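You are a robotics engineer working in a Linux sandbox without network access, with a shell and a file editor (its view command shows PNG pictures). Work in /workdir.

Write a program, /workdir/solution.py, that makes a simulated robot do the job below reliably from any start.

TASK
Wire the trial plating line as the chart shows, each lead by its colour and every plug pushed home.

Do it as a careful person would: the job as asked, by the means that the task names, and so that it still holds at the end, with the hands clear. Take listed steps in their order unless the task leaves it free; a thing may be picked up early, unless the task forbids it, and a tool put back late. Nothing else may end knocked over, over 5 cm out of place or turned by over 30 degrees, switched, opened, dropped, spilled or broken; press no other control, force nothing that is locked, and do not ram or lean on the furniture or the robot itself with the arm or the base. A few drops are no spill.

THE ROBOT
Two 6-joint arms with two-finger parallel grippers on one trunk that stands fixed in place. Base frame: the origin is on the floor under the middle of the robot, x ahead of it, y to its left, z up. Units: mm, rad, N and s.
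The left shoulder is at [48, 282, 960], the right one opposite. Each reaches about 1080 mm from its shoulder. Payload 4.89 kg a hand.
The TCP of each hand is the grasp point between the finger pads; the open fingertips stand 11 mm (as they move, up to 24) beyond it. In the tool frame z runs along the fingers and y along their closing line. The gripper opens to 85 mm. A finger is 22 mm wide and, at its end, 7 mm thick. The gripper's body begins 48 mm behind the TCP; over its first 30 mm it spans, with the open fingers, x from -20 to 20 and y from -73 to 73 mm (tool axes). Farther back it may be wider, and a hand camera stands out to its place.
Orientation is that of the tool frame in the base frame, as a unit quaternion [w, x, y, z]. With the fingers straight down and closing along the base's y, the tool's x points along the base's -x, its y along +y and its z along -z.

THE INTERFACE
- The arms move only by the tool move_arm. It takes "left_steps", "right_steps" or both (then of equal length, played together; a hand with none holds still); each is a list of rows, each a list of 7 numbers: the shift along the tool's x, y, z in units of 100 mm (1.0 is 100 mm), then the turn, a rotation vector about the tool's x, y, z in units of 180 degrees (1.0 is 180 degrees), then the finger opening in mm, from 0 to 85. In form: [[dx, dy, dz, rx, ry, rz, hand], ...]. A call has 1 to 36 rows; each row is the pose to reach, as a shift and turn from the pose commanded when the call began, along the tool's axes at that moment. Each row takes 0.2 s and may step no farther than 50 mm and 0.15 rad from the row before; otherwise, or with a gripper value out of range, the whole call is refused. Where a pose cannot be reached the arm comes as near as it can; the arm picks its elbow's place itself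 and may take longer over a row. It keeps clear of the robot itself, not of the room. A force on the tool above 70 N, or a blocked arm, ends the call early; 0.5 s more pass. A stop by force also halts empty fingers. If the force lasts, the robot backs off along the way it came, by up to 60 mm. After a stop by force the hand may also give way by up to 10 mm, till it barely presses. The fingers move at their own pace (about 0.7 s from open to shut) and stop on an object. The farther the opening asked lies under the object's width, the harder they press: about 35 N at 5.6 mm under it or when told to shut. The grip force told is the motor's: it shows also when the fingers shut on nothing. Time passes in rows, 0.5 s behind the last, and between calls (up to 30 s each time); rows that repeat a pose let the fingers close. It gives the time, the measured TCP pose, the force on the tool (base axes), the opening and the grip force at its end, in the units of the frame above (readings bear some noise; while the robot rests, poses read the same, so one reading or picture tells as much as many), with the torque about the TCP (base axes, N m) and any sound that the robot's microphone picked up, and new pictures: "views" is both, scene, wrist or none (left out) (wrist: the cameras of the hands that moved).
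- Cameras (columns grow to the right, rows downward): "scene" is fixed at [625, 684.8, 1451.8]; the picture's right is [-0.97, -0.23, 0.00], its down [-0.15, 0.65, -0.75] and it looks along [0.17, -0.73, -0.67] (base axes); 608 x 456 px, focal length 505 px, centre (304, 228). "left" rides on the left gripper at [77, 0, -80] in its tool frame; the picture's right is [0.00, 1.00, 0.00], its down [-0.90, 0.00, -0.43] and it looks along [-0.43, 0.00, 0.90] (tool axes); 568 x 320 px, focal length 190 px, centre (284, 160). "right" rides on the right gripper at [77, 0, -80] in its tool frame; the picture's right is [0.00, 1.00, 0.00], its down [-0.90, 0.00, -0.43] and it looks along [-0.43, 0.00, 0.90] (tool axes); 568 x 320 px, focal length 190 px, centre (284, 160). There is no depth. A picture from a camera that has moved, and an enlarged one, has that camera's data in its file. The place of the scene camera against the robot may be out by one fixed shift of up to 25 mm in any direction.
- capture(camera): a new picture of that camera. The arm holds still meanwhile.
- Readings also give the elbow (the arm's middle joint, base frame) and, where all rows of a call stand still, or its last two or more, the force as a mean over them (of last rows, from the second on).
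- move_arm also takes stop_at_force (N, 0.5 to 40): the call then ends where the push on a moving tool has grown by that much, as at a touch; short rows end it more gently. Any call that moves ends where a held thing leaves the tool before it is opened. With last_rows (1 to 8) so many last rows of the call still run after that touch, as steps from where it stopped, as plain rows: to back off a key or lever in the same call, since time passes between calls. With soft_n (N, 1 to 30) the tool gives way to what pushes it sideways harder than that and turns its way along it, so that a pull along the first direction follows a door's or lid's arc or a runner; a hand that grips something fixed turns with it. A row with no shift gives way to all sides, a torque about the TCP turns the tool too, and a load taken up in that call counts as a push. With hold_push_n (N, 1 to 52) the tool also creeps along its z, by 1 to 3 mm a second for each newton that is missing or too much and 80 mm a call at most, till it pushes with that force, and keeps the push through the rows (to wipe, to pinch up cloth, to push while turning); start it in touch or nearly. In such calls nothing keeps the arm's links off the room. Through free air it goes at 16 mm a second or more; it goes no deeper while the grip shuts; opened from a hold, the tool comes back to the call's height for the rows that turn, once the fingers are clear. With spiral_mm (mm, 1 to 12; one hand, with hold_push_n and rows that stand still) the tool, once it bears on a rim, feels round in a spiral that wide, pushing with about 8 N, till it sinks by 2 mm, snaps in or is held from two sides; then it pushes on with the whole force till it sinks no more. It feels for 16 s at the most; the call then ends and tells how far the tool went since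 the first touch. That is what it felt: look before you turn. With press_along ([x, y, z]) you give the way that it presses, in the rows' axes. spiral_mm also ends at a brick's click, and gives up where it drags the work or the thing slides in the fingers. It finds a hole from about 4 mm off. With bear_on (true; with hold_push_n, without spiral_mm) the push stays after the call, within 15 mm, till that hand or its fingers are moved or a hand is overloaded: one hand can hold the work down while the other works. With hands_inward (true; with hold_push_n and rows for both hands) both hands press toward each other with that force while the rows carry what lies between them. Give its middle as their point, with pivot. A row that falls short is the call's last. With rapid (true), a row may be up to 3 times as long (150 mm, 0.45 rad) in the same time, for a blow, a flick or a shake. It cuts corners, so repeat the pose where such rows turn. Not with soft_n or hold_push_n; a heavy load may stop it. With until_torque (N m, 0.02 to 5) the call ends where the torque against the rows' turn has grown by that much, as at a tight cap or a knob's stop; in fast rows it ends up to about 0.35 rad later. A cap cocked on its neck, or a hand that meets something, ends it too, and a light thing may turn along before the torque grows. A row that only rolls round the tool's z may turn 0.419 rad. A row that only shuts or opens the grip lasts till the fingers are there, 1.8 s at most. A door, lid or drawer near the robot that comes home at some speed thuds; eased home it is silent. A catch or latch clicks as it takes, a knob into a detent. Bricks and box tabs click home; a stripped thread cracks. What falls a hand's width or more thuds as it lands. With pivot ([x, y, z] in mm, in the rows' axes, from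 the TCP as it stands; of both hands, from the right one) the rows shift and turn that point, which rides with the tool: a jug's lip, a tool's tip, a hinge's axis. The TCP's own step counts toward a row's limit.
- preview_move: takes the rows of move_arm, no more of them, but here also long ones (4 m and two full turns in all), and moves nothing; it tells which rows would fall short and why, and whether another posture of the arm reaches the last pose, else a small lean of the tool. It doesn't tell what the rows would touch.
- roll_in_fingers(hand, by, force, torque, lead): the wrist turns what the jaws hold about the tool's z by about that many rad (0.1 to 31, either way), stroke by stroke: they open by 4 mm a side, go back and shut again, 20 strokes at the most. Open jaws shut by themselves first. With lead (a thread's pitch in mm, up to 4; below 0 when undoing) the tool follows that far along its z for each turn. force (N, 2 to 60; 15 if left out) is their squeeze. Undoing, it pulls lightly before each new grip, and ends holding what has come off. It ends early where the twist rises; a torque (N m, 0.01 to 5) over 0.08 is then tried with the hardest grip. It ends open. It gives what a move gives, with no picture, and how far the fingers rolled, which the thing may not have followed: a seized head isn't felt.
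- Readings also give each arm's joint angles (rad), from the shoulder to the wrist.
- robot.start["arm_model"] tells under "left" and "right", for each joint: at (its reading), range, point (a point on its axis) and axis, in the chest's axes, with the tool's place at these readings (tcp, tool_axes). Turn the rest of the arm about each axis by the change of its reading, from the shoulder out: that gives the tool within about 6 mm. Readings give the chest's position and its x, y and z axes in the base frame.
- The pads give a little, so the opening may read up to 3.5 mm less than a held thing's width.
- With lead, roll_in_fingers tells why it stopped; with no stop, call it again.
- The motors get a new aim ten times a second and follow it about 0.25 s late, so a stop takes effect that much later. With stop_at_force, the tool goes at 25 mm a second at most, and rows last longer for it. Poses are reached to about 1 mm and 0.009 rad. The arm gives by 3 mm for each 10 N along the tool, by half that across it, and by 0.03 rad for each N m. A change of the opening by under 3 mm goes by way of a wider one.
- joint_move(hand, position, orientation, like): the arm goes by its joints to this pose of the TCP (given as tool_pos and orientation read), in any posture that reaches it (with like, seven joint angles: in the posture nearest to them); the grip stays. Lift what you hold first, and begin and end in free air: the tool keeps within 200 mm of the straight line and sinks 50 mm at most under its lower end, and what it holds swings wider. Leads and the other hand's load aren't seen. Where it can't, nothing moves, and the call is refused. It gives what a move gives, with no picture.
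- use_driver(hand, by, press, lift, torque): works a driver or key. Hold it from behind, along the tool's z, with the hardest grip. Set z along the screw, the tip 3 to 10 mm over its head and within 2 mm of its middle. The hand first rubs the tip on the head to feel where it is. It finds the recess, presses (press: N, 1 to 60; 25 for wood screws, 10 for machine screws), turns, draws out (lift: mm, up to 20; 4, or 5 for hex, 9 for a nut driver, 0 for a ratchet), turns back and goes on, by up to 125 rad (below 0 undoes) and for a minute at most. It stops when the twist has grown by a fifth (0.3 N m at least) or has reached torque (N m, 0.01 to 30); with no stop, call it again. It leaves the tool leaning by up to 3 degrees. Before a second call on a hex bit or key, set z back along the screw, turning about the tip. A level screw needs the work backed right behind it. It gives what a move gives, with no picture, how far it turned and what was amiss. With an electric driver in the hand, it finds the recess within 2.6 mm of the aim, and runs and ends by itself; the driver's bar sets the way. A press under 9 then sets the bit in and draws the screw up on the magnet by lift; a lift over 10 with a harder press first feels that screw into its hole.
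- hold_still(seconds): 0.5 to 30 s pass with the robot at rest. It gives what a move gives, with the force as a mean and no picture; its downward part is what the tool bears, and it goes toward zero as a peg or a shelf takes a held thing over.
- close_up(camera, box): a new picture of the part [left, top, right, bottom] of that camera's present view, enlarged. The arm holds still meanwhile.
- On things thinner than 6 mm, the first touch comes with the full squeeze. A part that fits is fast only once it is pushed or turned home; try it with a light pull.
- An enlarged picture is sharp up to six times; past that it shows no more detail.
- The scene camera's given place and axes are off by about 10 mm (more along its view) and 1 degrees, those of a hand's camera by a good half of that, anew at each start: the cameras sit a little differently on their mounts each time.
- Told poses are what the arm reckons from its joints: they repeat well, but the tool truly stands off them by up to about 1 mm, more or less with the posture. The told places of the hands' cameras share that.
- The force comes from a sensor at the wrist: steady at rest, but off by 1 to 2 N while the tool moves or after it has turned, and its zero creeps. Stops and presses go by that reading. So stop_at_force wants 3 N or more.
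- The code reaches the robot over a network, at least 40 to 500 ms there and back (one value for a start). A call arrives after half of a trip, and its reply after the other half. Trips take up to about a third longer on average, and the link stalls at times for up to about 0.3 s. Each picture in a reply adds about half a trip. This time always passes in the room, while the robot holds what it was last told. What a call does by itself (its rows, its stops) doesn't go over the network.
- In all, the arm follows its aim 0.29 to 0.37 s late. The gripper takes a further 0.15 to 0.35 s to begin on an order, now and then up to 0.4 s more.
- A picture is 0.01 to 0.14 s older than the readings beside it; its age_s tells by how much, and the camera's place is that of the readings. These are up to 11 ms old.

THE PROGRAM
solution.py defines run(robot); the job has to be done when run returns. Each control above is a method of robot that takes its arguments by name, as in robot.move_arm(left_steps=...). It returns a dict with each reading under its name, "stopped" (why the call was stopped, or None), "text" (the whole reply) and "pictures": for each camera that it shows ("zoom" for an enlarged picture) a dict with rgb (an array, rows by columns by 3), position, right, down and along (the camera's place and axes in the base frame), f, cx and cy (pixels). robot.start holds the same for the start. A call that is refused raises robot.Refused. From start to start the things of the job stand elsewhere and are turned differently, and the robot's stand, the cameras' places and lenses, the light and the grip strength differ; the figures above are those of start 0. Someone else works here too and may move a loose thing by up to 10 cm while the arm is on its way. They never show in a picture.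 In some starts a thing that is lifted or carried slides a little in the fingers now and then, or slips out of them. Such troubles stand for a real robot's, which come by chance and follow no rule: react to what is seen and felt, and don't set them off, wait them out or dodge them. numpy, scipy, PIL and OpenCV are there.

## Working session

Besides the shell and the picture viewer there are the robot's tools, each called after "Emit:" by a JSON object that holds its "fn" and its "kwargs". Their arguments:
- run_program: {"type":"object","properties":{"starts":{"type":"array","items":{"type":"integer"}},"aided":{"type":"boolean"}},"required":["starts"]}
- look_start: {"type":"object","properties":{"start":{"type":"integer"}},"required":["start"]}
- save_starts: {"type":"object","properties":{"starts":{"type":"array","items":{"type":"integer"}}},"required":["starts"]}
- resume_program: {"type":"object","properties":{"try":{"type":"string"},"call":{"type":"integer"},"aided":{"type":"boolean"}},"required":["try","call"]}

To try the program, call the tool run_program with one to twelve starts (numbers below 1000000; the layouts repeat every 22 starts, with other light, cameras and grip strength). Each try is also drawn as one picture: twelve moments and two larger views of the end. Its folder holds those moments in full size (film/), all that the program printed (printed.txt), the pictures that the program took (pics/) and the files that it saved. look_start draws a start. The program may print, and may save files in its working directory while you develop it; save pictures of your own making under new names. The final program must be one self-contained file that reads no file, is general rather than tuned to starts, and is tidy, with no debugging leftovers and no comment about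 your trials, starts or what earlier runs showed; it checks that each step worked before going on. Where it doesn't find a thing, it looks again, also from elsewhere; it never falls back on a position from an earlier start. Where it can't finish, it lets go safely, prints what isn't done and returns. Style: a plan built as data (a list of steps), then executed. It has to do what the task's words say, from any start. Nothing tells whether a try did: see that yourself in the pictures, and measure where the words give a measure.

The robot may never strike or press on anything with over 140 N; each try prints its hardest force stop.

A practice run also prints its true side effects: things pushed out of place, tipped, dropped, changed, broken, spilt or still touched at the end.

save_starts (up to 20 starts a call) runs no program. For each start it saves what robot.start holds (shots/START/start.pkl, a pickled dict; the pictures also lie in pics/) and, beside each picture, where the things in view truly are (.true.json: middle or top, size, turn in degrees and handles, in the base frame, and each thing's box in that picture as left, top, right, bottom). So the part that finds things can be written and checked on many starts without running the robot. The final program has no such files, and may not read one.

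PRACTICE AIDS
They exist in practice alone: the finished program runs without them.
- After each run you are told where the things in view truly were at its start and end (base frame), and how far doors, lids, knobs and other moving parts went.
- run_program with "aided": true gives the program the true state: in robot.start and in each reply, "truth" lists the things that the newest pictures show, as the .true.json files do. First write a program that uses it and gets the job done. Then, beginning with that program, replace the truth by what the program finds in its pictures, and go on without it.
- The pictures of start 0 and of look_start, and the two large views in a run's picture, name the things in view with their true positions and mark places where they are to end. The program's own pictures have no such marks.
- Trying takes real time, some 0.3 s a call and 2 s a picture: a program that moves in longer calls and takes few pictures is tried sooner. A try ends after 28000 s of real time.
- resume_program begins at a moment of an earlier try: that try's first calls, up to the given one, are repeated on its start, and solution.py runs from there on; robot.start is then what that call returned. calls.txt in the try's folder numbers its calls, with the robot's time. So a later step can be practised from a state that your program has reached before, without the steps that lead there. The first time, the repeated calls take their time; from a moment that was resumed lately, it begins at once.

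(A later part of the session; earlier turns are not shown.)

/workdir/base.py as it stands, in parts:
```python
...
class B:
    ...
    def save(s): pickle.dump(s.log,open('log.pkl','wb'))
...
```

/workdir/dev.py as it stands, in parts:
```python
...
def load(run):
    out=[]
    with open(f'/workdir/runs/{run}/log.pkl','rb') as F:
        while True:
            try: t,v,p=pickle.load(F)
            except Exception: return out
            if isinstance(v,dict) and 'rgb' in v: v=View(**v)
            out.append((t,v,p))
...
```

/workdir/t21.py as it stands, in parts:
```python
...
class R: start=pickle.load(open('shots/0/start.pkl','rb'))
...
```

View /workdir/v/b.png

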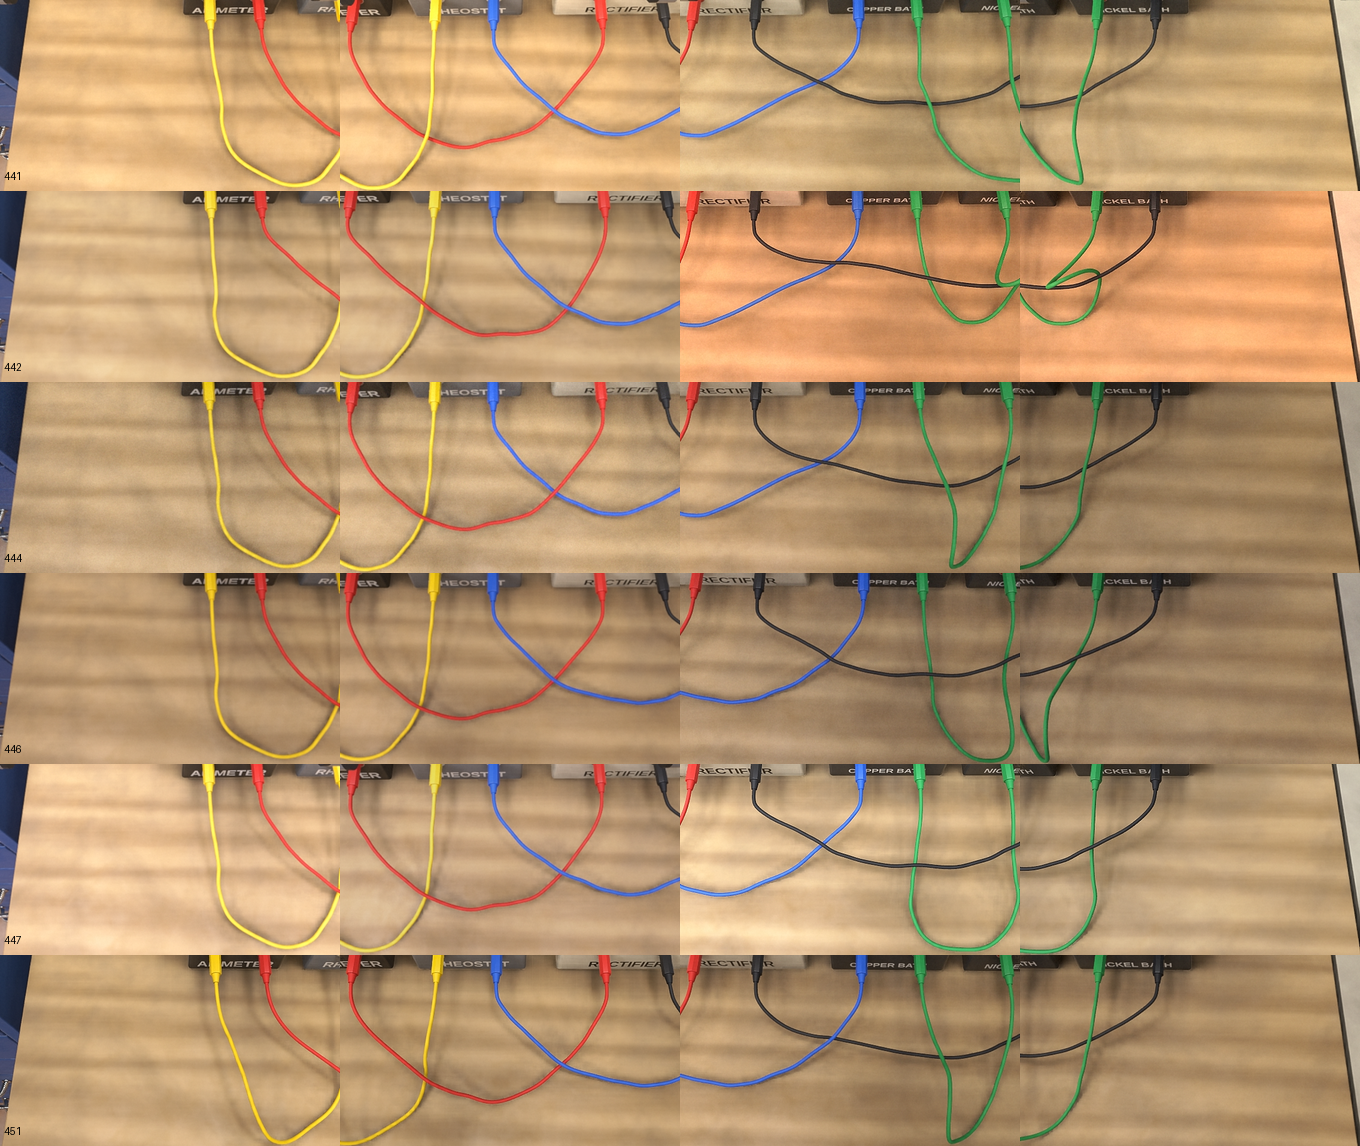

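View /workdir/v/c.png

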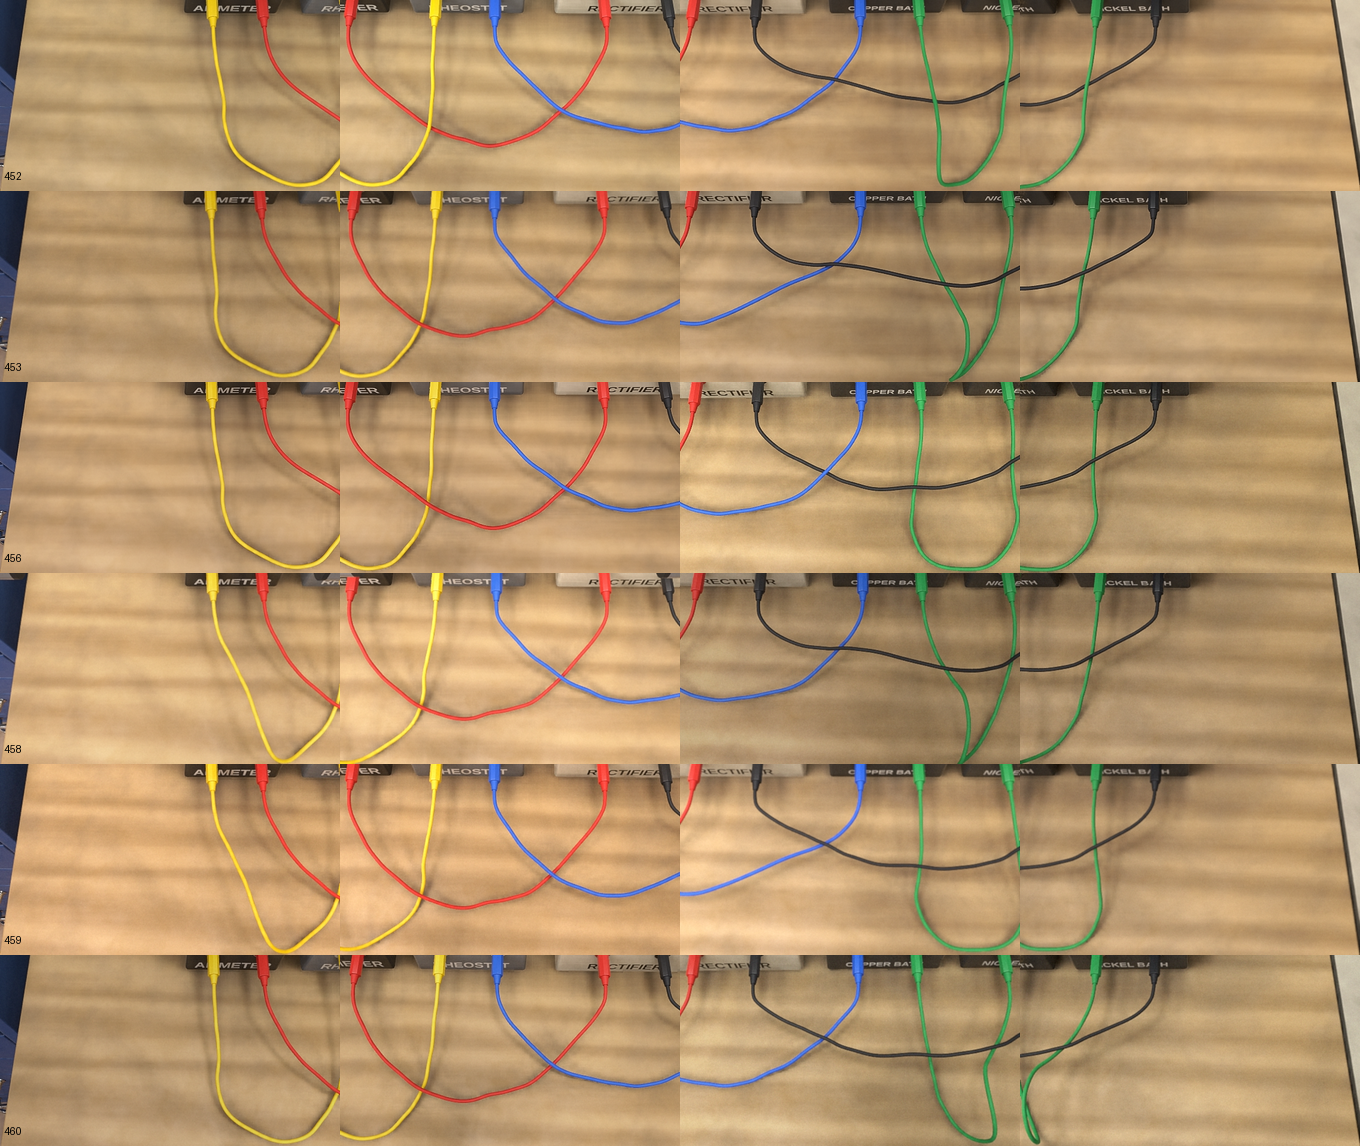

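Emit:
{"fn": "run_program", "kwargs": {"starts": [88000,110003,132005,154008,176009,198010,220014,242015,264017,286021], "aided": false}}

```text
start 88000: the program ran to its end; ended at 1200 s after 487 calls; force stops 0; side effects: none; picture: runs/024_start88000/film.png
truly, at the start (base frame, mm): red lead middle [669.0, -86.0, 743.0]; red plug middle [803.0, -49.0, 746.0], turned -100.0 degrees; red plug middle [782.0, -167.0, 746.0], turned -100.0 degrees; yellow lead middle [680.0, 81.0, 744.0]; yellow plug middle [821.0, 110.0, 746.0], turned -97.0 degrees; yellow plug middle [784.0, -4.0, 746.0], turned -107.0 degrees; blue lead middle [592.0, -386.0, 738.0]; blue plug middle [704.0, -305.0, 746.0], turned -80.0 degrees; blue plug middle [726.0, -421.0, 746.0], turned -80.0 degrees; green lead middle [743.0, 277.0, 743.0]; green plug middle [858.0, 355.0, 746.0], turned -81.0 degrees; green plug middle [876.0, 236.0, 746.0], turned -81.0 degrees; black lead middle [692.0, 133.0, 743.0]; black plug middle [824.0, 178.0, 746.0], turned -97.0 degrees; black plug middle [810.0, 59.0, 746.0], turned -97.0 degrees
truly, at the end (base frame, mm): red lead middle [790.0, 134.0, 762.0]; red plug middle [893.0, 277.0, 785.0], turned -90.0 degrees; red plug middle [893.0, -5.0, 785.0], turned -90.0 degrees; yellow lead middle [772.0, 256.0, 765.0]; yellow plug middle [893.0, 183.0, 785.0], turned 90.0 degrees; yellow plug middle [893.0, 333.0, 785.0], turned 90.0 degrees; blue lead middle [798.0, -34.0, 768.0]; blue plug middle [893.0, -192.0, 785.0], turned -90.0 degrees; blue plug middle [893.0, 117.0, 785.0], turned 90.0 degrees; green lead middle [770.0, -302.0, 762.0]; green plug middle [893.0, -258.0, 785.0], turned -90.0 degrees; green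 plug middle [893.0, -357.0, 785.0], turned -90.0 degrees; black lead middle [814.0, -250.0, 762.0]; black plug middle [893.0, -75.0, 785.0], turned -90.0 degrees; black plug middle [893.0, -423.0, 785.0], turned -90.0 degrees
truly, parts that move: top parts cabinet drawer slides from 0 (shut) to 365 (open) mm: 0 at the start, 0 to 0 on the way, 0 at the end
The chart, from left to right: yellow, red, yellow, blue, red, black, blue, green, green, black
All ten plugs are home.

start 110003: the program ran to its end; ended at 995 s after 433 calls; force stops 0; side effects: none; picture: runs/024_start110003/film.png
truly, at the start (base frame, mm): red lead middle [755.0, -100.0, 743.0]; red plug middle [873.0, -26.0, 746.0], turned -83.0 degrees; red plug middle [886.0, -145.0, 746.0], turned -83.0 degrees; yellow lead middle [695.0, -21.0, 744.0]; yellow plug middle [828.0, 19.0, 746.0], turned -99.0 degrees; yellow plug middle [810.0, -99.0, 746.0], turned -99.0 degrees; blue lead middle [649.0, -203.0, 743.0]; blue plug middle [784.0, -236.0, 746.0], turned -129.0 degrees; blue plug middle [708.0, -329.0, 746.0], turned -129.0 degrees; green lead middle [700.0, 300.0, 743.0]; green plug middle [831.0, 345.0, 746.0], turned -97.0 degrees; green plug middle [817.0, 226.0, 746.0], turned -97.0 degrees; black lead middle [717.0, 128.0, 743.0]; black plug middle [848.0, 176.0, 746.0], turned -95.0 degrees; black plug middle [837.0, 56.0, 746.0], turned -95.0 degrees
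truly, at the end (base frame, mm): red lead middle [790.0, 138.0, 761.0]; red plug middle [893.0, 277.0, 785.0], turned -90.0 degrees; red plug middle [893.0, -5.0, 785.0], turned -90.0 degrees; yellow lead middle [772.0, 255.0, 771.0]; yellow plug middle [893.0, 183.0, 785.0], turned 90.0 degrees; yellow plug middle [893.0, 333.0, 785.0], turned -90.0 degrees; blue lead middle [798.0, -38.0, 762.0]; blue plug middle [893.0, 117.0, 785.0], turned -90.0 degrees; blue plug middle [893.0, -192.0, 785.0], turned -90.0 degrees; green lead middle [770.0, -302.0, 763.0]; green plug middle [893.0, -258.0, 785.0], turned -90.0 degrees; green plug middle [893.0, -357.0, 785.0], turned -90.0 degrees; black lead middle [813.0, -250.0, 773.0]; black plug middle [893.0, -423.0, 785.0], turned 90.0 degrees; black plug middle [893.0, -75.0, 785.0], turned -90.0 degrees
The chart, from left to right: yellow, red, yellow, blue, red, black, blue, green, green, black
All ten plugs are home.

start 132005: the program ran to its end; ended at 926 s after 402 calls; force stops 0; side effects: none; picture: runs/024_start132005/film.png
truly, at the start (base frame, mm): red lead middle [649.0, -252.0, 743.0]; red plug middle [753.0, -160.0, 746.0], turned -74.0 degrees; red plug middle [786.0, -275.0, 746.0], turned -74.0 degrees; yellow lead middle [632.0, -56.0, 742.0]; yellow plug middle [749.0, 18.0, 746.0], turned -83.0 degrees; yellow plug middle [763.0, -101.0, 746.0], turned -83.0 degrees; blue lead middle [715.0, -503.0, 743.0]; blue plug middle [848.0, -460.0, 746.0], turned -98.0 degrees; blue plug middle [831.0, -579.0, 746.0], turned -98.0 degrees; green lead middle [710.0, 174.0, 743.0]; green plug middle [787.0, 290.0, 746.0], turned -59.0 degrees; green plug middle [848.0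, 186.0, 746.0], turned -59.0 degrees; black lead middle [748.0, -57.0, 744.0]; black plug middle [877.0, 2.0, 746.0], turned -95.0 degrees; black plug middle [867.0, -118.0, 746.0], turned -95.0 degrees
truly, at the end (base frame, mm): red lead middle [789.0, 39.0, 764.0]; red plug middle [893.0, 177.0, 785.0], turned -90.0 degrees; red plug middle [893.0, -105.0, 785.0], turned -91.0 degrees; yellow lead middle [772.0, 155.0, 761.0]; yellow plug middle [893.0, 233.0, 785.0], turned -90.0 degrees; yellow plug middle [893.0, 83.0, 785.0], turned -90.0 degrees; blue lead middle [797.0, -140.0, 769.0]; blue plug middle [893.0, -292.0, 785.0], turned 89.0 degrees; blue plug middle [893.0, 17.0, 785.0], turned -90.0 degrees; green lead middle [771.0, -404.0, 777.0]; green plug middle [893.0, -457.0, 785.0], turned 90.0 degrees; green plug middle [893.0, -358.0, 785.0], turned -90.0 degrees; black lead middle [811.0, -349.0, 776.0]; black plug middle [893.0, -523.0, 785.0], turned 90.0 degrees; black plug middle [893.0, -175.0, 785.0], turned -90.0 degrees
The chart, from left to right: yellow, red, yellow, blue, red, black, blue, green, green, black
All ten plugs are home.

start 154008: the program ran to its end; ended at 1144 s after 459 calls; force stops 0; side effects: none; picture: runs/024_start154008/film.png
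truly, at the start (base frame, mm): red lead middle [693.0, -113.0, 743.0]; red plug middle [770.0, 3.0, 747.0], turned -59.0 degrees; red plug middle [832.0, -100.0, 746.0], turned -59.0 degrees; yellow lead middle [735.0, 26.0, 743.0]; yellow plug middle [862.0, 82.0, 746.0], turned -92.0 degrees; yellow plug middle [858.0, -38.0, 746.0], turned -92.0 degrees; blue lead middle [638.0, -258.0, 743.0]; blue plug middle [777.0, -258.0, 746.0], turned -116.0 degrees; blue plug middle [725.0, -366.0, 746.0], turned -116.0 degrees; green lead middle [754.0, 292.0, 744.0]; green plug middle [847.0, 395.0, 746.0], turned -67.0 degrees; green plug middle [894.0, 284.0, 746.0], turned -67.0 degrees; black lead middle [688.0, 231.0, 743.0]; black plug middle [788.0, 327.0, 746.0], turned -72.0 degrees; black plug middle [826.0, 213.0, 746.0], turned -72.0 degrees
truly, at the end (base frame, mm): red lead middle [790.0, 188.0, 761.0]; red plug middle [893.0, 327.0, 785.0], turned -90.0 degrees; red plug middle [893.0, 45.0, 785.0], turned -90.0 degrees; yellow lead middle [773.0, 304.0, 774.0]; yellow plug middle [893.0, 233.0, 785.0], turned 90.0 degrees; yellow plug middle [893.0, 383.0, 785.0], turned -90.0 degrees; blue lead middle [798.0, 11.0, 762.0]; blue plug middle [893.0, 167.0, 785.0], turned -90.0 degrees; blue plug middle [893.0, -142.0, 785.0], turned -90.0 degrees; green lead middle [770.0, -252.0, 763.0]; green plug middle [893.0, -208.0, 785.0], turned -90.0 degrees; green plug middle [893.0, -307.0, 785.0], turned -90.0 degrees; black lead middle [812.0, -199.0, 773.0]; black plug middle [893.0, -25.0, 785.0], turned 90.0 degrees; black plug middle [893.0, -373.0, 785.0], turned -90.0 degrees
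truly, parts that move: top parts cabinet drawer slides from 0 (shut) to 365 (open) mm: 0 at the start, 0 to 0 on the way, 0 at the end
The chart, from left to right: yellow, red, yellow, blue, red, black, blue, green, green, black
All ten plugs are home.

start 176009: the program ran to its end; ended at 1109 s after 473 calls; force stops 0; side effects: none; picture: runs/024_start176009/film.png
truly, at the start (base frame, mm): red lead middle [656.0, -252.0, 744.0]; red plug middle [766.0, -160.0, 746.0], turned -76.0 degrees; red plug middle [786.0, -274.0, 746.0], turned -70.0 degrees; yellow lead middle [732.0, 106.0, 744.0]; yellow plug middle [869.0, 123.0, 746.0], turned -108.0 degrees; yellow plug middle [833.0, 9.0, 746.0], turned -108.0 degrees; blue lead middle [683.0, -375.0, 744.0]; blue plug middle [822.0, -354.0, 746.0], turned -103.0 degrees; blue plug middle [786.0, -464.0, 746.0], turned -106.0 degrees; green lead middle [752.0, 370.0, 743.0]; green plug middle [891.0, 376.0, 746.0], turned -113.0 degrees; green plug middle [844.0, 266.0, 746.0], turned -113.0 degrees; black lead middle [687.0, 211.0, 743.0]; black plug middle [829.0, 201.0, 746.0], turned -119.0 degrees; black plug middle [764.0, 99.0, 746.0], turned -119.0 degrees
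truly, at the end (base frame, mm): red lead middle [790.0, 139.0, 761.0]; red plug middle [893.0, 277.0, 785.0], turned -90.0 degrees; red plug middle [893.0, -5.0, 785.0], turned -90.0 degrees; yellow lead middle [772.0, 255.0, 773.0]; yellow plug middle [893.0, 183.0, 785.0], turned 90.0 degrees; yellow plug middle [893.0, 333.0, 785.0], turned -90.0 degrees; blue lead middle [797.0, -39.0, 763.0]; blue plug middle [893.0, 117.0, 785.0], turned -90.0 degrees; blue plug middle [893.0, -192.0, 785.0], turned -90.0 degrees; green lead middle [771.0, -313.0, 760.0]; green plug middle [893.0, -258.0, 785.0], turned -90.0 degrees; green plug middle [893.0, -357.0, 785.0], turned -90.0 degrees; black lead middle [810.0, -251.0, 772.0]; black plug middle [893.0, -75.0, 785.0], turned -90.0 degrees; black plug middle [893.0, -423.0, 785.0], turned -90.0 degrees
truly, parts that move: top parts cabinet drawer slides from 0 (shut) to 365 (open) mm: 0 at the start, 0 to 0 on the way, 0 at the end
The chart, from left to right: yellow, red, yellow, blue, red, black, blue, green, green, black
inspect: the plug isn't home
All ten plugs are home.

start 198010: the program ran to its end; ended at 973 s after 432 calls; force stops 0; side effects: none; picture: runs/024_start198010/film.png
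truly, at the start (base frame, mm): red lead middle [625.0, -162.0, 742.0]; red plug middle [734.0, -76.0, 746.0], turned -77.0 degrees; red plug middle [760.0, -192.0, 746.0], turned -77.0 degrees; yellow lead middle [638.0, 85.0, 743.0]; yellow plug middle [768.0, 129.0, 746.0], turned -99.0 degrees; yellow plug middle [757.0, 10.0, 746.0], turned -97.0 degrees; blue lead middle [617.0, -413.0, 742.0]; blue plug middle [699.0, -301.0, 746.0], turned -61.0 degrees; blue plug middle [756.0, -405.0, 746.0], turned -61.0 degrees; green lead middle [715.0, 305.0, 743.0]; green plug middle [845.0, 353.0, 746.0], turned -95.0 degrees; green plug middle [834.0, 233.0, 746.0], turned -95.0 degrees; black lead middle [699.0, 144.0, 743.0]; black plug middle [829.0, 195.0, 746.0], turned -94.0 degrees; black plug middle [820.0, 76.0, 746.0], turned -94.0 degrees
truly, at the end (base frame, mm): red lead middle [789.0, 135.0, 766.0]; red plug middle [893.0, -5.0, 785.0], turned 90.0 degrees; red plug middle [893.0, 277.0, 785.0], turned 90.0 degrees; yellow lead middle [772.0, 255.0, 772.0]; yellow plug middle [893.0, 183.0, 785.0], turned 90.0 degrees; yellow plug middle [893.0, 333.0, 785.0], turned -90.0 degrees; blue lead middle [796.0, -34.0, 775.0]; blue plug middle [893.0, -192.0, 785.0], turned -90.0 degrees; blue plug middle [893.0, 117.0, 785.0], turned 90.0 degrees; green lead middle [770.0, -304.0, 762.0]; green plug middle [893.0, -258.0, 785.0], turned -90.0 degrees; green plug middle [893.0, -357.0, 785.0], turned -90.0 degrees; black lead middle [814.0, -249.0, 762.0]; black plug middle [893.0, -75.0, 785.0], turned -90.0 degrees; black plug middle [893.0, -423.0, 785.0], turned -90.0 degrees
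The chart, from left to right: yellow, red, yellow, blue, red, black, blue, green, green, black
All ten plugs are home.

start 220014: the program ran to its end; ended at 1069 s after 407 calls; force stops 0; side effects: none; picture: runs/024_start220014/film.png
truly, at the start (base frame, mm): red lead middle [604.0, -205.0, 742.0]; red plug middle [719.0, -128.0, 746.0], turned -82.0 degrees; red plug middle [737.0, -246.0, 746.0], turned -86.0 degrees; yellow lead middle [777.0, 57.0, 743.0]; yellow plug middle [916.0, 59.0, 746.0], turned -115.0 degrees; yellow plug middle [865.0, -51.0, 746.0], turned -114.0 degrees; blue lead middle [643.0, -239.0, 743.0]; blue plug middle [776.0, -198.0, 746.0], turned -98.0 degrees; blue plug middle [758.0, -316.0, 746.0], turned -99.0 degrees; green lead middle [766.0, 410.0, 743.0]; green plug middle [905.0, 401.0, 746.0], turned -119.0 degrees; green plug middle [846.0, 296.0, 746.0], turned -119.0 degrees; black lead middle [699.0, 123.0, 744.0]; black plug middle [816.0, 202.0, 746.0], turned -81.0 degrees; black plug middle [830.0, 84.0, 747.0], turned -80.0 degrees
truly, at the end (base frame, mm): red lead middle [790.0, 139.0, 761.0]; red plug middle [893.0, 277.0, 785.0], turned -90.0 degrees; red plug middle [893.0, -5.0, 785.0], turned -91.0 degrees; yellow lead middle [772.0, 254.0, 773.0]; yellow plug middle [893.0, 183.0, 785.0], turned 90.0 degrees; yellow plug middle [893.0, 333.0, 785.0], turned -90.0 degrees; blue lead middle [798.0, -36.0, 762.0]; blue plug middle [893.0, 117.0, 785.0], turned -90.0 degrees; blue plug middle [893.0, -192.0, 785.0], turned -90.0 degrees; green lead middle [770.0, -302.0, 775.0]; green plug middle [893.0, -357.0, 785.0], turned 90.0 degrees; green plug middle [893.0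, -258.0, 785.0], turned -90.0 degrees; black lead middle [811.0, -249.0, 775.0]; black plug middle [893.0, -423.0, 785.0], turned 89.0 degrees; black plug middle [893.0, -75.0, 785.0], turned -90.0 degrees
truly, parts that move: top parts cabinet drawer slides from 0 (shut) to 365 (open) mm: 0 at the start, 0 to 0 on the way, 0 at the end
The chart, from left to right: yellow, red, yellow, blue, red, black, blue, green, green, black
All ten plugs are home.

start 242015: the program ran to its end; ended at 1061 s after 458 calls; force stops 0; side effects: none; picture: runs/024_start242015/film.png
truly, at the start (base frame, mm): red lead middle [722.0, -76.0, 744.0]; red plug middle [853.0, -29.0, 747.0], turned -94.0 degrees; red plug middle [841.0, -149.0, 746.0], turned -96.0 degrees; yellow lead middle [619.0, 3.0, 741.0]; yellow plug middle [748.0, 51.0, 747.0], turned -98.0 degrees; yellow plug middle [740.0, -68.0, 747.0], turned -94.0 degrees; blue lead middle [624.0, -349.0, 742.0]; blue plug middle [760.0, -323.0, 746.0], turned -104.0 degrees; blue plug middle [730.0, -438.0, 746.0], turned -104.0 degrees; green lead middle [781.0, 227.0, 743.0]; green plug middle [912.0, 228.0, 746.0], turned -109.0 degrees; green plug middle [873.0, 114.0, 746.0], turned -109.0 degrees; black lead middle [725.0, 17.0, 744.0]; black plug middle [800.0, 135.0, 746.0], turned -58.0 degrees; black plug middle [863.0, 32.0, 746.0], turned -58.0 degrees
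truly, at the end (base frame, mm): red lead middle [790.0, 135.0, 766.0]; red plug middle [893.0, -5.0, 785.0], turned 90.0 degrees; red plug middle [893.0, 277.0, 785.0], turned 90.0 degrees; yellow lead middle [772.0, 254.0, 773.0]; yellow plug middle [893.0, 183.0, 785.0], turned 90.0 degrees; yellow plug middle [893.0, 333.0, 785.0], turned -90.0 degrees; blue lead middle [798.0, -39.0, 761.0]; blue plug middle [893.0, 117.0, 785.0], turned -89.0 degrees; blue plug middle [893.0, -192.0, 785.0], turned -90.0 degrees; green lead middle [771.0, -294.0, 762.0]; green plug middle [893.0, -258.0, 785.0], turned -90.0 degrees; green plug middle [893.0, -357.0, 785.0], turned -90.0 degrees; black lead middle [811.0, -250.0, 779.0]; black plug middle [893.0, -423.0, 785.0], turned 90.0 degrees; black plug middle [893.0, -75.0, 785.0], turned -90.0 degrees
The chart, from left to right: yellow, red, yellow, blue, red, black, blue, green, green, black
All ten plugs are home.

start 264017: the program ran to its end; ended at 1134 s after 471 calls; force stops 0; side effects: none; picture: runs/024_start264017/film.png
truly, at the start (base frame, mm): red lead middle [718.0, -173.0, 743.0]; red plug middle [853.0, -139.0, 746.0], turned -101.0 degrees; red plug middle [830.0, -257.0, 746.0], turned -101.0 degrees; yellow lead middle [632.0, 8.0, 742.0]; yellow plug middle [737.0, 100.0, 746.0], turned -74.0 degrees; yellow plug middle [769.0, -15.0, 746.0], turned -74.0 degrees; blue lead middle [635.0, -453.0, 742.0]; blue plug middle [710.0, -336.0, 746.0], turned -58.0 degrees; blue plug middle [773.0, -438.0, 746.0], turned -58.0 degrees; green lead middle [735.0, 321.0, 743.0]; green plug middle [856.0, 390.0, 746.0], turned -86.0 degrees; green plug middle [864.0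, 270.0, 746.0], turned -86.0 degrees; black lead middle [724.0, 40.0, 745.0]; black plug middle [851.0, 98.0, 746.0], turned -94.0 degrees; black plug middle [842.0, -22.0, 746.0], turned -94.0 degrees
truly, at the end (base frame, mm): red lead middle [790.0, 136.0, 762.0]; red plug middle [893.0, 277.0, 785.0], turned -90.0 degrees; red plug middle [893.0, -5.0, 785.0], turned -90.0 degrees; yellow lead middle [772.0, 255.0, 772.0]; yellow plug middle [893.0, 183.0, 785.0], turned 90.0 degrees; yellow plug middle [893.0, 333.0, 785.0], turned -90.0 degrees; blue lead middle [798.0, -33.0, 769.0]; blue plug middle [893.0, -192.0, 785.0], turned -90.0 degrees; blue plug middle [893.0, 117.0, 785.0], turned 90.0 degrees; green lead middle [770.0, -303.0, 765.0]; green plug middle [893.0, -357.0, 785.0], turned 90.0 degrees; green plug middle [893.0, -258.0, 785.0], turned 90.0 degrees; black lead middle [813.0, -247.0, 769.0]; black plug middle [893.0, -423.0, 785.0], turned 90.0 degrees; black plug middle [893.0, -75.0, 785.0], turned 90.0 degrees
truly, parts that move: top parts cabinet drawer slides from 0 (shut) to 365 (open) mm: 0 at the start, 0 to 0 on the way, 0 at the end
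The chart, from left to right: yellow, red, yellow, blue, red, black, blue, green, green, black
All ten plugs are home.

start 286021: the program ran to its end; ended at 989 s after 432 calls; force stops 0; side effects: none; picture: runs/024_start286021/film.png
truly, at the start (base frame, mm): red lead middle [590.0, -173.0, 738.0]; red plug middle [719.0, -124.0, 746.0], turned -94.0 degrees; red plug middle [710.0, -242.0, 746.0], turned -94.0 degrees; yellow lead middle [638.0, -4.0, 743.0]; yellow plug middle [731.0, 100.0, 746.0], turned -68.0 degrees; yellow plug middle [776.0, -11.0, 746.0], turned -67.0 degrees; blue lead middle [633.0, -388.0, 742.0]; blue plug middle [738.0, -297.0, 746.0], turned -75.0 degrees; blue plug middle [770.0, -412.0, 746.0], turned -75.0 degrees; green lead middle [717.0, 286.0, 743.0]; green plug middle [817.0, 382.0, 746.0], turned -72.0 degrees; green plug middle [855.0, 268.0, 746.0], turned -72.0 degrees; black lead middle [694.0, 64.0, 744.0]; black plug middle [787.0, 169.0, 746.0], turned -67.0 degrees; black plug middle [833.0, 58.0, 746.0], turned -67.0 degrees
truly, at the end (base frame, mm): red lead middle [790.0, 135.0, 762.0]; red plug middle [893.0, 277.0, 785.0], turned -90.0 degrees; red plug middle [893.0, -5.0, 785.0], turned -90.0 degrees; yellow lead middle [772.0, 261.0, 761.0]; yellow plug middle [893.0, 333.0, 785.0], turned -90.0 degrees; yellow plug middle [893.0, 183.0, 785.0], turned -90.0 degrees; blue lead middle [797.0, -39.0, 762.0]; blue plug middle [893.0, 117.0, 785.0], turned -90.0 degrees; blue plug middle [893.0, -192.0, 785.0], turned -90.0 degrees; green lead middle [771.0, -311.0, 778.0]; green plug middle [893.0, -357.0, 785.0], turned -90.0 degrees; green plug middle [893.0,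 -258.0, 785.0], turned 90.0 degrees; black lead middle [813.0, -248.0, 772.0]; black plug middle [893.0, -423.0, 785.0], turned 89.0 degrees; black plug middle [893.0, -75.0, 785.0], turned -90.0 degrees
The chart, from left to right: yellow, red, yellow, blue, red, black, blue, green, green, black
All ten plugs are home.
```

```bash
cd /workdir && python3 - <<'E'
from PIL import Image, ImageDraw
import glob,os,json
runs=sorted(glob.glob('runs/024_*'))
w,h=250,141
o=Image.new('RGB',(w*4,h*len(runs)))
for k,r in enumerate(runs):
    z=sorted(glob.glob(r+'/pics/*_zoom.png'))[-8:]
    for j,f in enumerate([z[0],z[4],z[2],z[6]]):
        o.paste(Image.open(f).rotate(180).resize((w,h),Image.LANCZOS),(j*w,k*h))
    ImageDraw.Draw(o).text((14,k*h+120),r.split('start')[1],fill=(0,0,0))
o.save('v/b.png')
r='runs/024_start176009'
sel=[]
for f in sorted(glob.glob(r+'/pics/*_zoom.json')):
    d=json.load(open(f))
    p=d.get('position') or d.get('pos')
    if abs(p[2]-1065)<12 and abs(p[0]-808)<15: sel.append(f[:-4]+'png'); print(f[-13:],[round(v) for v in p])
w,h=340,191
o=Image.new('RGB',(w*4,h*((len(sel)+3)//4)))
for k,f in enumerate(sel):
    o.paste(Image.open(f).rotate(180).resize((w,h),Image.LANCZOS),(k%4*w,k//4*h))
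    ImageDraw.Draw(o).text((k%4*w+4,k//4*h+170),f[-12:-9],fill=(0,0,0))
o.save('v/c.png')
E
cmp solution.py runs/024_start88000/solution.py && echo same
```

```text
188_zoom.json [804, -358, 1064]
219_zoom.json [805, -259, 1064]
257_zoom.json [804, -424, 1064]
291_zoom.json [804, 334, 1064]
320_zoom.json [804, 184, 1063]
353_zoom.json [804, 276, 1063]
383_zoom.json [804, -5, 1064]
420_zoom.json [805, -424, 1063]
449_zoom.json [804, -75, 1065]
484_zoom.json [803, -193, 1065]
512_zoom.json [805, 117, 1064]
same
```

View /workdir/v/b.png

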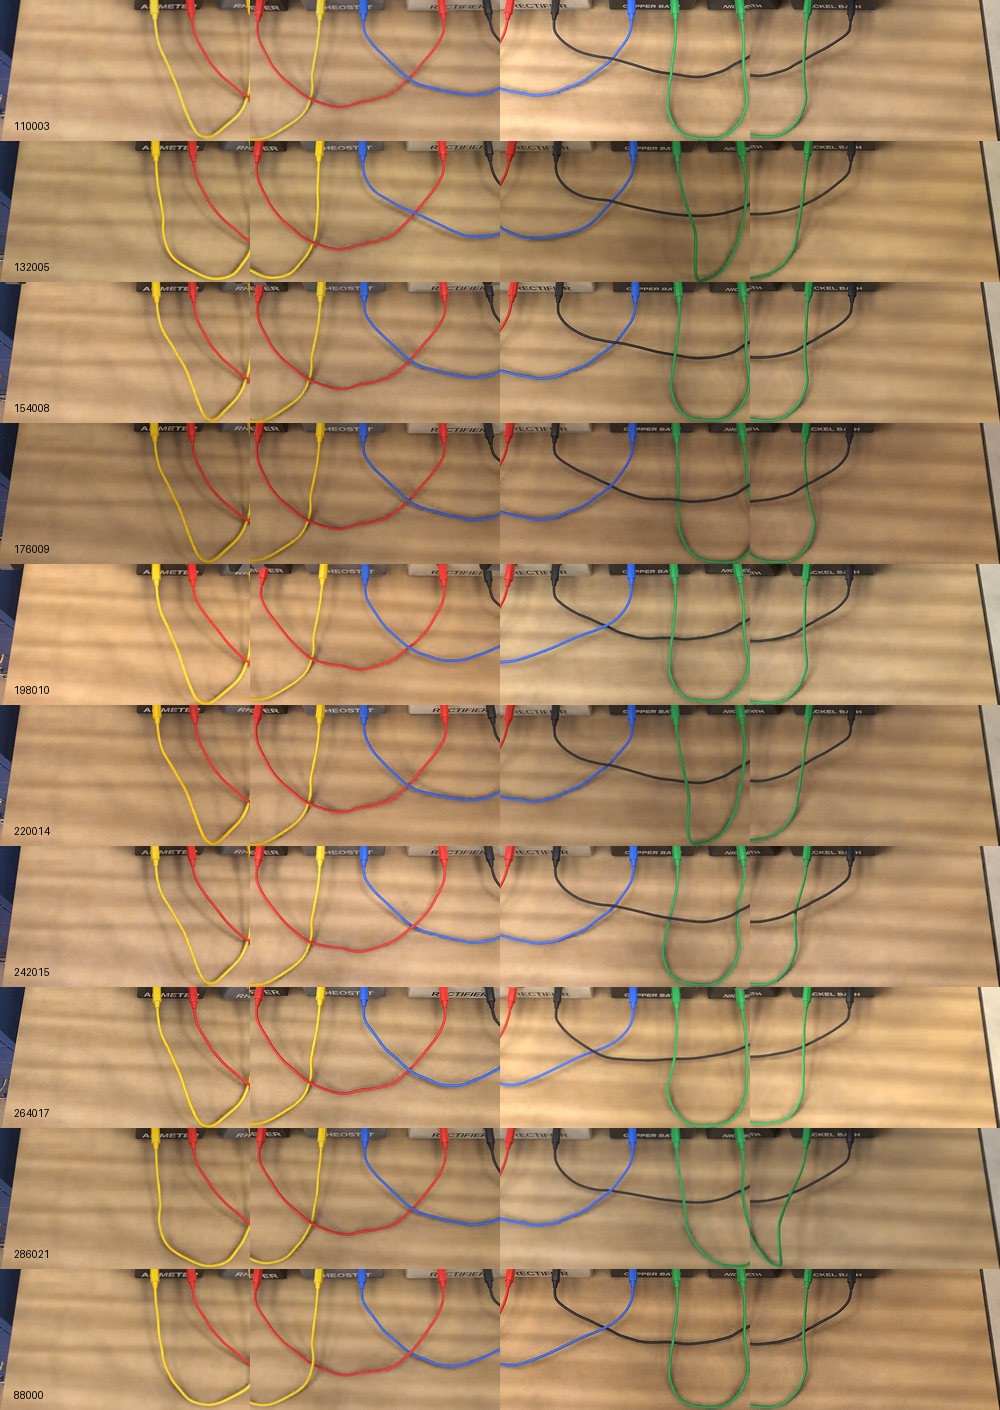

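View /workdir/v/c.png

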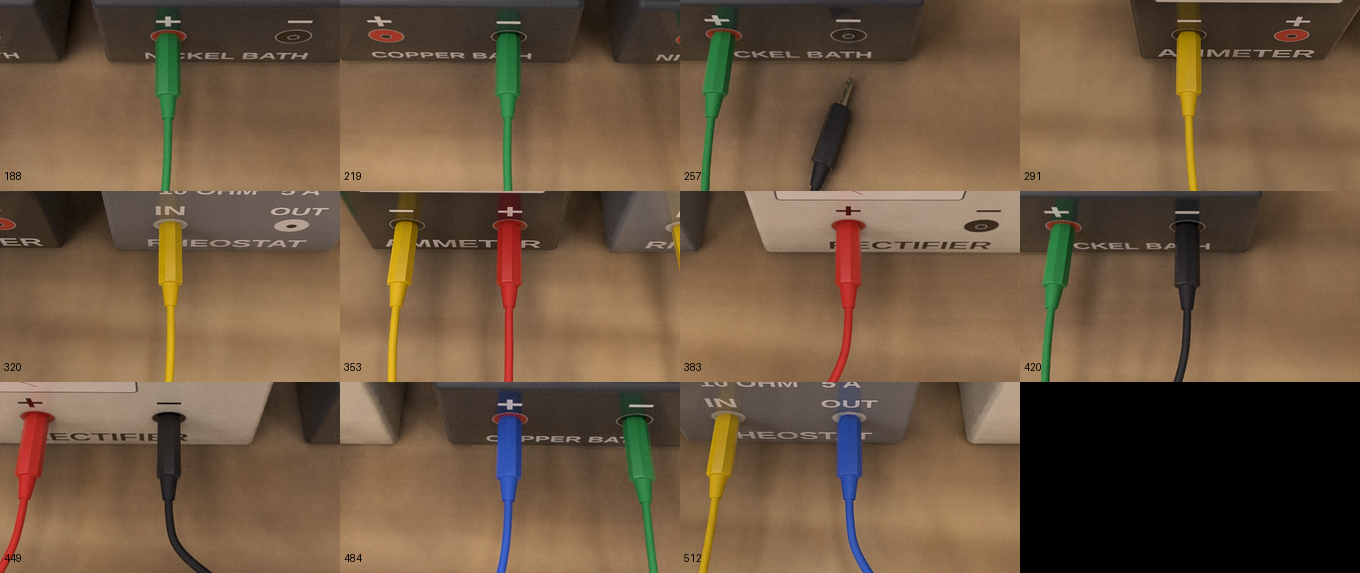

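```bash
cd /workdir && python3 - <<'E'
import glob,json
from PIL import Image
r='runs/024_start176009'
L=[l.split() for l in open(r+'/calls.txt') if l[0].isdigit()]
pics=sorted(f for f in glob.glob(r+'/pics/*.png') if not f.split('/')[-1].startswith('000'))
pc=[l for l in L if l[3] in('capture','close_up')]
print(len(pics),len(pc))
k=[i for i,f in enumerate(pics) if '257_' in f][0]
print(pics[k-1],pc[k-1],pc[k])
n=int(pc[k][0]); 
for a,b in zip(L[n-16:n],L[n-15:n+1]): print(b[0],b[3],round(float(b[1])-float(a[1]),1),end=' | ')
o=Image.new('RGB',(568*2,320))
for j,f in enumerate(pics[k-2:k]): o.paste(Image.open(f).rotate(180),(568*j,0))
o.save('v/b.png')
E
```

```text
201 201
runs/024_start176009/pics/247_zoom.png ['211', '489.6', 's', 'close_up'] ['220', '524.8', 's', 'close_up']
206 move_arm 0.9 | 207 move_arm 11.3 | 208 move_arm 5.7 | 209 move_arm 5.6 | 210 move_arm 5.6 | 211 close_up 0.1 | 212 move_arm 5.8 | 213 move_arm 1.6 | 214 move_arm 17.8 | 215 move_arm 2.3 | 216 move_arm 1.0 | 217 move_arm 1.4 | 218 move_arm 3.1 | 219 move_arm 2.0 | 220 close_up 0.2 | 221 move_arm 3.7 | 
```

View /workdir/v/b.png

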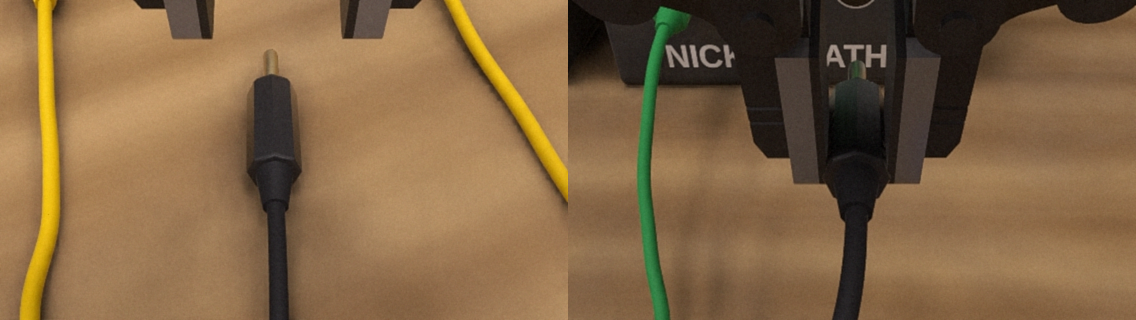

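```bash
cd /workdir && cat > solution.py <<'E'
import numpy as np
from scipy.spatial.transform import Rotation
def run(robot):
    def show(tag):
        T=robot.capture(camera='right')['truth']
        print(tag,[{k:v for k,v in t.items() if k not in('box','name','size')} for t in T if t['name'] in('black plug',) and t['centre'][0]>850])
    def txt(s): print([l for l in s['text'].split('\n') if l.startswith(('right_tool','right_ori','right_ft','right_fi','right_gr','the right','heard','stopped'))])
    s=robot.start; txt(s)
    w,x,y,z=s['right_orientation']; R=Rotation.from_quat([x,y,z,w]).as_matrix(); d=R.T@[1,0,0]
    print('tilt',np.degrees(np.arctan2(R[0,2],-R[2,2])))
    show('touch')
    r=robot.move_arm(right_steps=[[0]*7]*2,hold_push_n=22,spiral_mm=5,press_along=d.tolist()); txt(r)
    show('pushed')
E
python3 - <<'E'
import glob,re,collections,numpy as np
D=collections.defaultdict(list)
for f in sorted(glob.glob('runs/018_*/log.txt')+glob.glob('runs/020_*/log.txt')):
    for l in open(f):
        m=re.search(r'plug_in \w+ ([a-z]+\d+)',l)
        if m: c=m[1]
        m=re.search(r' held \[(.*)\] (\S+) ',l)
        if m: p=float(m[2])
        m=re.search(r' push .*\[(.*)\]',l)
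        if m: D[c].append([p,*map(float,m[1].split(','))])
for c,v in D.items():
    v=np.array(v); print(c,len(v),'pitch',np.percentile(v[:,0],[0,50,100]).round(1),'|dy|',abs(v[:,2]).max(),'dz',np.sort(v[:,3])[[0,1,len(v)//2,-2,-1]])
E
```

```text
yellow1 22 pitch [-0.7  0.9  3.1] |dy| 0.7 dz [-2.6 -0.6  0.1  1.1  1.2]
yellow3 22 pitch [-0.8  0.7  3. ] |dy| 1.0 dz [-0.5 -0.4  0.2  0.9  0.9]
red5 22 pitch [-0.4  0.8  2.5] |dy| 1.4 dz [-0.7 -0.4  0.5  1.2  1.4]
red2 22 pitch [-0.6  1.   5. ] |dy| 0.6 dz [-0.9 -0.8  0.3  0.7  1. ]
blue4 22 pitch [0.1 0.7 6.7] |dy| 1.0 dz [-0.3 -0.2  0.3  1.4  2.4]
blue7 22 pitch [-0.2  2.   3.8] |dy| 1.3 dz [-0.6 -0.5  0.1  0.9  2. ]
green8 22 pitch [-0.6  1.   2.9] |dy| 1.2 dz [-1.  -0.7  0.4  1.4  1.6]
green9 22 pitch [-0.5  1.   3.6] |dy| 0.8 dz [-0.2 -0.1  0.6  1.5  1.5]
black10 21 pitch [-0.5  0.6  4.4] |dy| 1.4 dz [-2.7 -0.5  0.4  2.2  3.6]
black6 21 pitch [-0.6  0.6  4. ] |dy| 1.0 dz [-0.4 -0.4  0.3  1.4  3.9]
```

Emit:
{"fn": "resume_program", "kwargs": {"try": "024_start176009", "call": 213, "aided": true}}

```text
start 176009: the program ran to its end; ended at 517 s after 3 calls; force stops 0; side effects: black lead b is still touched; picture: runs/025_start176009/film.png
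truly, at the start (base frame, mm): red lead middle [656.0, -252.0, 744.0]; red plug middle [766.0, -160.0, 746.0], turned -76.0 degrees; red plug middle [786.0, -274.0, 746.0], turned -70.0 degrees; yellow lead middle [732.0, 106.0, 744.0]; yellow plug middle [869.0, 123.0, 746.0], turned -108.0 degrees; yellow plug middle [833.0, 9.0, 746.0], turned -108.0 degrees; blue lead middle [683.0, -375.0, 744.0]; blue plug middle [822.0, -354.0, 746.0], turned -103.0 degrees; blue plug middle [786.0, -464.0, 746.0], turned -106.0 degrees; green lead middle [752.0, 370.0, 743.0]; green plug middle [891.0, 376.0, 746.0], turned -113.0 degrees; green plug middle [844.0, 266.0, 746.0], turned -113.0 degrees; black lead middle [687.0, 211.0, 743.0]; black plug middle [829.0, 201.0, 746.0], turned -119.0 degrees; black plug middle [764.0, 99.0, 746.0], turned -119.0 degrees
truly, at the end (base frame, mm): red lead middle [718.0, 476.0, 744.0]; red plug middle [803.0, 392.0, 747.0], turned -132.0 degrees; red plug middle [838.0, 473.0, 747.0], turned -80.0 degrees; yellow lead middle [766.0, 155.0, 743.0]; yellow plug middle [885.0, 132.0, 747.0], turned -138.0 degrees; yellow plug middle [829.0, 10.0, 747.0], turned -138.0 degrees; blue lead middle [630.0, -345.0, 743.0]; blue plug middle [651.0, -122.0, 747.0], turned -4.0 degrees; blue plug middle [705.0, -554.0, 747.0], turned -151.0 degrees; green lead middle [770.0, -314.0, 762.0]; green plug middle [893.0, -258.0, 785.0], turned -90.0 degrees; green plug middle [893.0, -357.0, 785.0], turned -90.0 degrees; black lead middle [765.0, -308.0, 780.0]; black plug middle [721.0, -99.0, 747.0], turned 5.0 degrees; black plug middle [893.0, -426.0, 775.0], turned -82.0 degrees
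truly, parts that move: top parts cabinet drawer slides from 0 (shut) to 365 (open) mm: 0 at the start, 0 to 0 on the way, 0 at the end
['right_tool_pos: [866.9, -424.1, 804.8]', 'right_orientation: [0.125, -0.002, 0.992, 0.001]', 'right_ft_force: [-0.8, -0.2, -0.3]', 'right_finger_gap: 12.9', 'right_grasp_force: 37.8', "stopped in row 5 (right hand): the force on the tool changed by as much as was asked; the commanded pose now lies on the row's line, as far along as the tool got"]
tilt 14.36349232879688
touch [{'centre': [877.0, -424.0, 782.0], 'yaw': -90.0, 'tilt': 84, 'foot_top_z': [773.0, 792.0]}]
['right_tool_pos: [887.5, -426.4, 802.8]', 'right_orientation: [0.146, 0.0, 0.989, -0.003]', 'right_ft_force: [-17.7, 1.4, 0.8]', 'right_finger_gap: 12.9', 'right_grasp_force: 37.8', 'the right tool went since the first touch: [20.3, -2.5, -2.5]']
pushed [{'centre': [893.0, -426.0, 775.0], 'yaw': -82.0, 'tilt': 22, 'foot_top_z': [746.0, 804.0]}]
```

```bash
cd /workdir && grep -h -A1 ' push ' runs/015_*/log.txt runs/018_*/log.txt runs/020_*/log.txt | grep -A1 -E ' push .*None \[' | grep depth; grep -h ' depth' runs/018_*/log.txt runs/020_*/log.txt | sed 's/.*depth \[ *//' | awk '{print $1}' | sort -n | sed -n '1p;5p;110p;214p;$p'; sed -n 283,296p src/60_job.py; sed -n 326,368p src/60_job.py; cat ed.py
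```

```text
[998]  depth [13.6  0.8  2.2]
[912]  depth [14.8  0.1  3. ]
[1088]  depth [14.9 -0.5  2.8]
[976]  depth [2.2 0.9 6. ]
[544]  depth [15.4  1.2 -2.2]
[893]  depth [14.2  1.5 -1. ]
[745]  depth [14.1 -0.6  3.1]
[715]  depth [15.9  0.4  3.1]
[913]  depth [13.8 -1.   0.2]
13.8
15.4
19.
21.7
23.7

    def look_at_held(self, hand):
        """Measures how the plug sits in the fingers."""
        frame = grip_frame(self.rig.pose(hand))
        guess = self.held.carried(*frame)
        view = self.rig.picture_of(hand, box_around(guess.centre, [42.0, 10.0, 10.0]))
        plug, share = fit_plug(guess, [view], self.wood, np.array([3.5, 1.0, 0.6, 12.0, 1.5]))
        held = plug.relative_to(*frame)
        dev_fit(self, 'held', [view], plug, share); dev_log(self, ' held', held.centre - PLUG_IN_HAND, held.pitch, held.yaw, self.rig.gap(hand))#DEV
        if share < 0.25:
            raise Trouble("the plug isn't seen in the fingers")
        self.held = Plug(held.colour, held.centre * [1, 0, 1], unit(held.axis * [1, 0, 1]))

    def set_down(self, hand, place):
    # .................................................................................. sockets

    def push(self, hand, spiral):
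        """Feels for the hole and pushes the plug in. Gives whether it was heard to snap home."""
        self.rig.play({hand: [[0, 0, 0, 0, 0, 0, SHUT]] * 2}, hold_push_n=22.0, spiral_mm=spiral,
                      press_along=(self.rig.pose(hand)[1].T @ X).tolist())
        dev_log(self, ' push', str(self.rig.state['stopped']).split('): ')[-1][:25], self.rig.state.get('heard'), self.rig.state.get(f'the {hand} tool went since the first touch'))#DEV
        return self.rig.heard("snap")

    def press_on(self, hand):
        """Presses a plug that is well in its hole over the last bit, and eases off."""
        rig = self.rig
        rig.move({hand: [shifted(rig.pose(hand), 13.0 * X)]}, step=1.3, stop_at_force=30.0)
        dev_log(self, ' press_on', bool(self.rig.state['stopped']), self.rig.state.get('heard'), self.rig.force(hand))#DEV
        rig.move({hand: [shifted(rig.pose(hand), 0.15 * rig.force(hand))]})

    def plug_in(self, hand, connection):
        """Brings the held plug to its socket, feels for the hole and pushes the plug in."""
        rig = self.rig
        for spiral in (5.0, 8.0):
            self.look_at_held(hand)
            if not -22.0 < self.held.pitch < 9.0:
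                raise Trouble("the plug sits askew in the fingers")
            touching = holding(self.held, connection.home.moved((BODY_HALF - PIN_TIP) * X))
            before, above = shifted(touching, -7.0 * X), shifted(touching, [-20.0, 0.0, 20.0])
            self.draw(hand, [above, before])
            rig.move({hand: [shifted(touching, 10.0 * X)]}, step=3.0, stop_at_force=4.0)
            dev_log(self, ' touch x', rig.pose(hand)[0] - touching[0])#DEV
            self.check_grip(hand)
            snapped = self.push(hand, spiral)
            dev_log(self, ' depth', rig.pose(hand)[0] - touching[0])#DEV
            if snapped or rig.pose(hand)[0][0] - touching[0][0] > 7.0:
                if not snapped:
                    self.press_on(hand)
                connection.proud = np.inf
                self.let_go(hand)
                return
            self.draw(hand, [before, above, holding(self.held, connection.waiting)])
        raise Trouble("the pin doesn't find the hole")

    def push_home(self, hand, connection):
        """Grips a plug that stands out of its socket and pushes it in."""
        pose = grasp_pose(connection.home.moved(-(connection.proud + 1.0) * X))
def ed(f,*pairs):
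    import glob
    f=glob.glob(f'/workdir/src/{f}_*.py')[0]; s=open(f).read()
    for a,b in zip(pairs[::2],pairs[1::2]):
        if isinstance(a,tuple):
            i=s.index(a[0]); j=s.index(a[1],i) if a[1] else len(s); s=s[:i]+b+s[j:]
        else:
            assert s.count(a)==1,(s.count(a),a); s=s.replace(a,b)
    open(f,'w').write(s)
```

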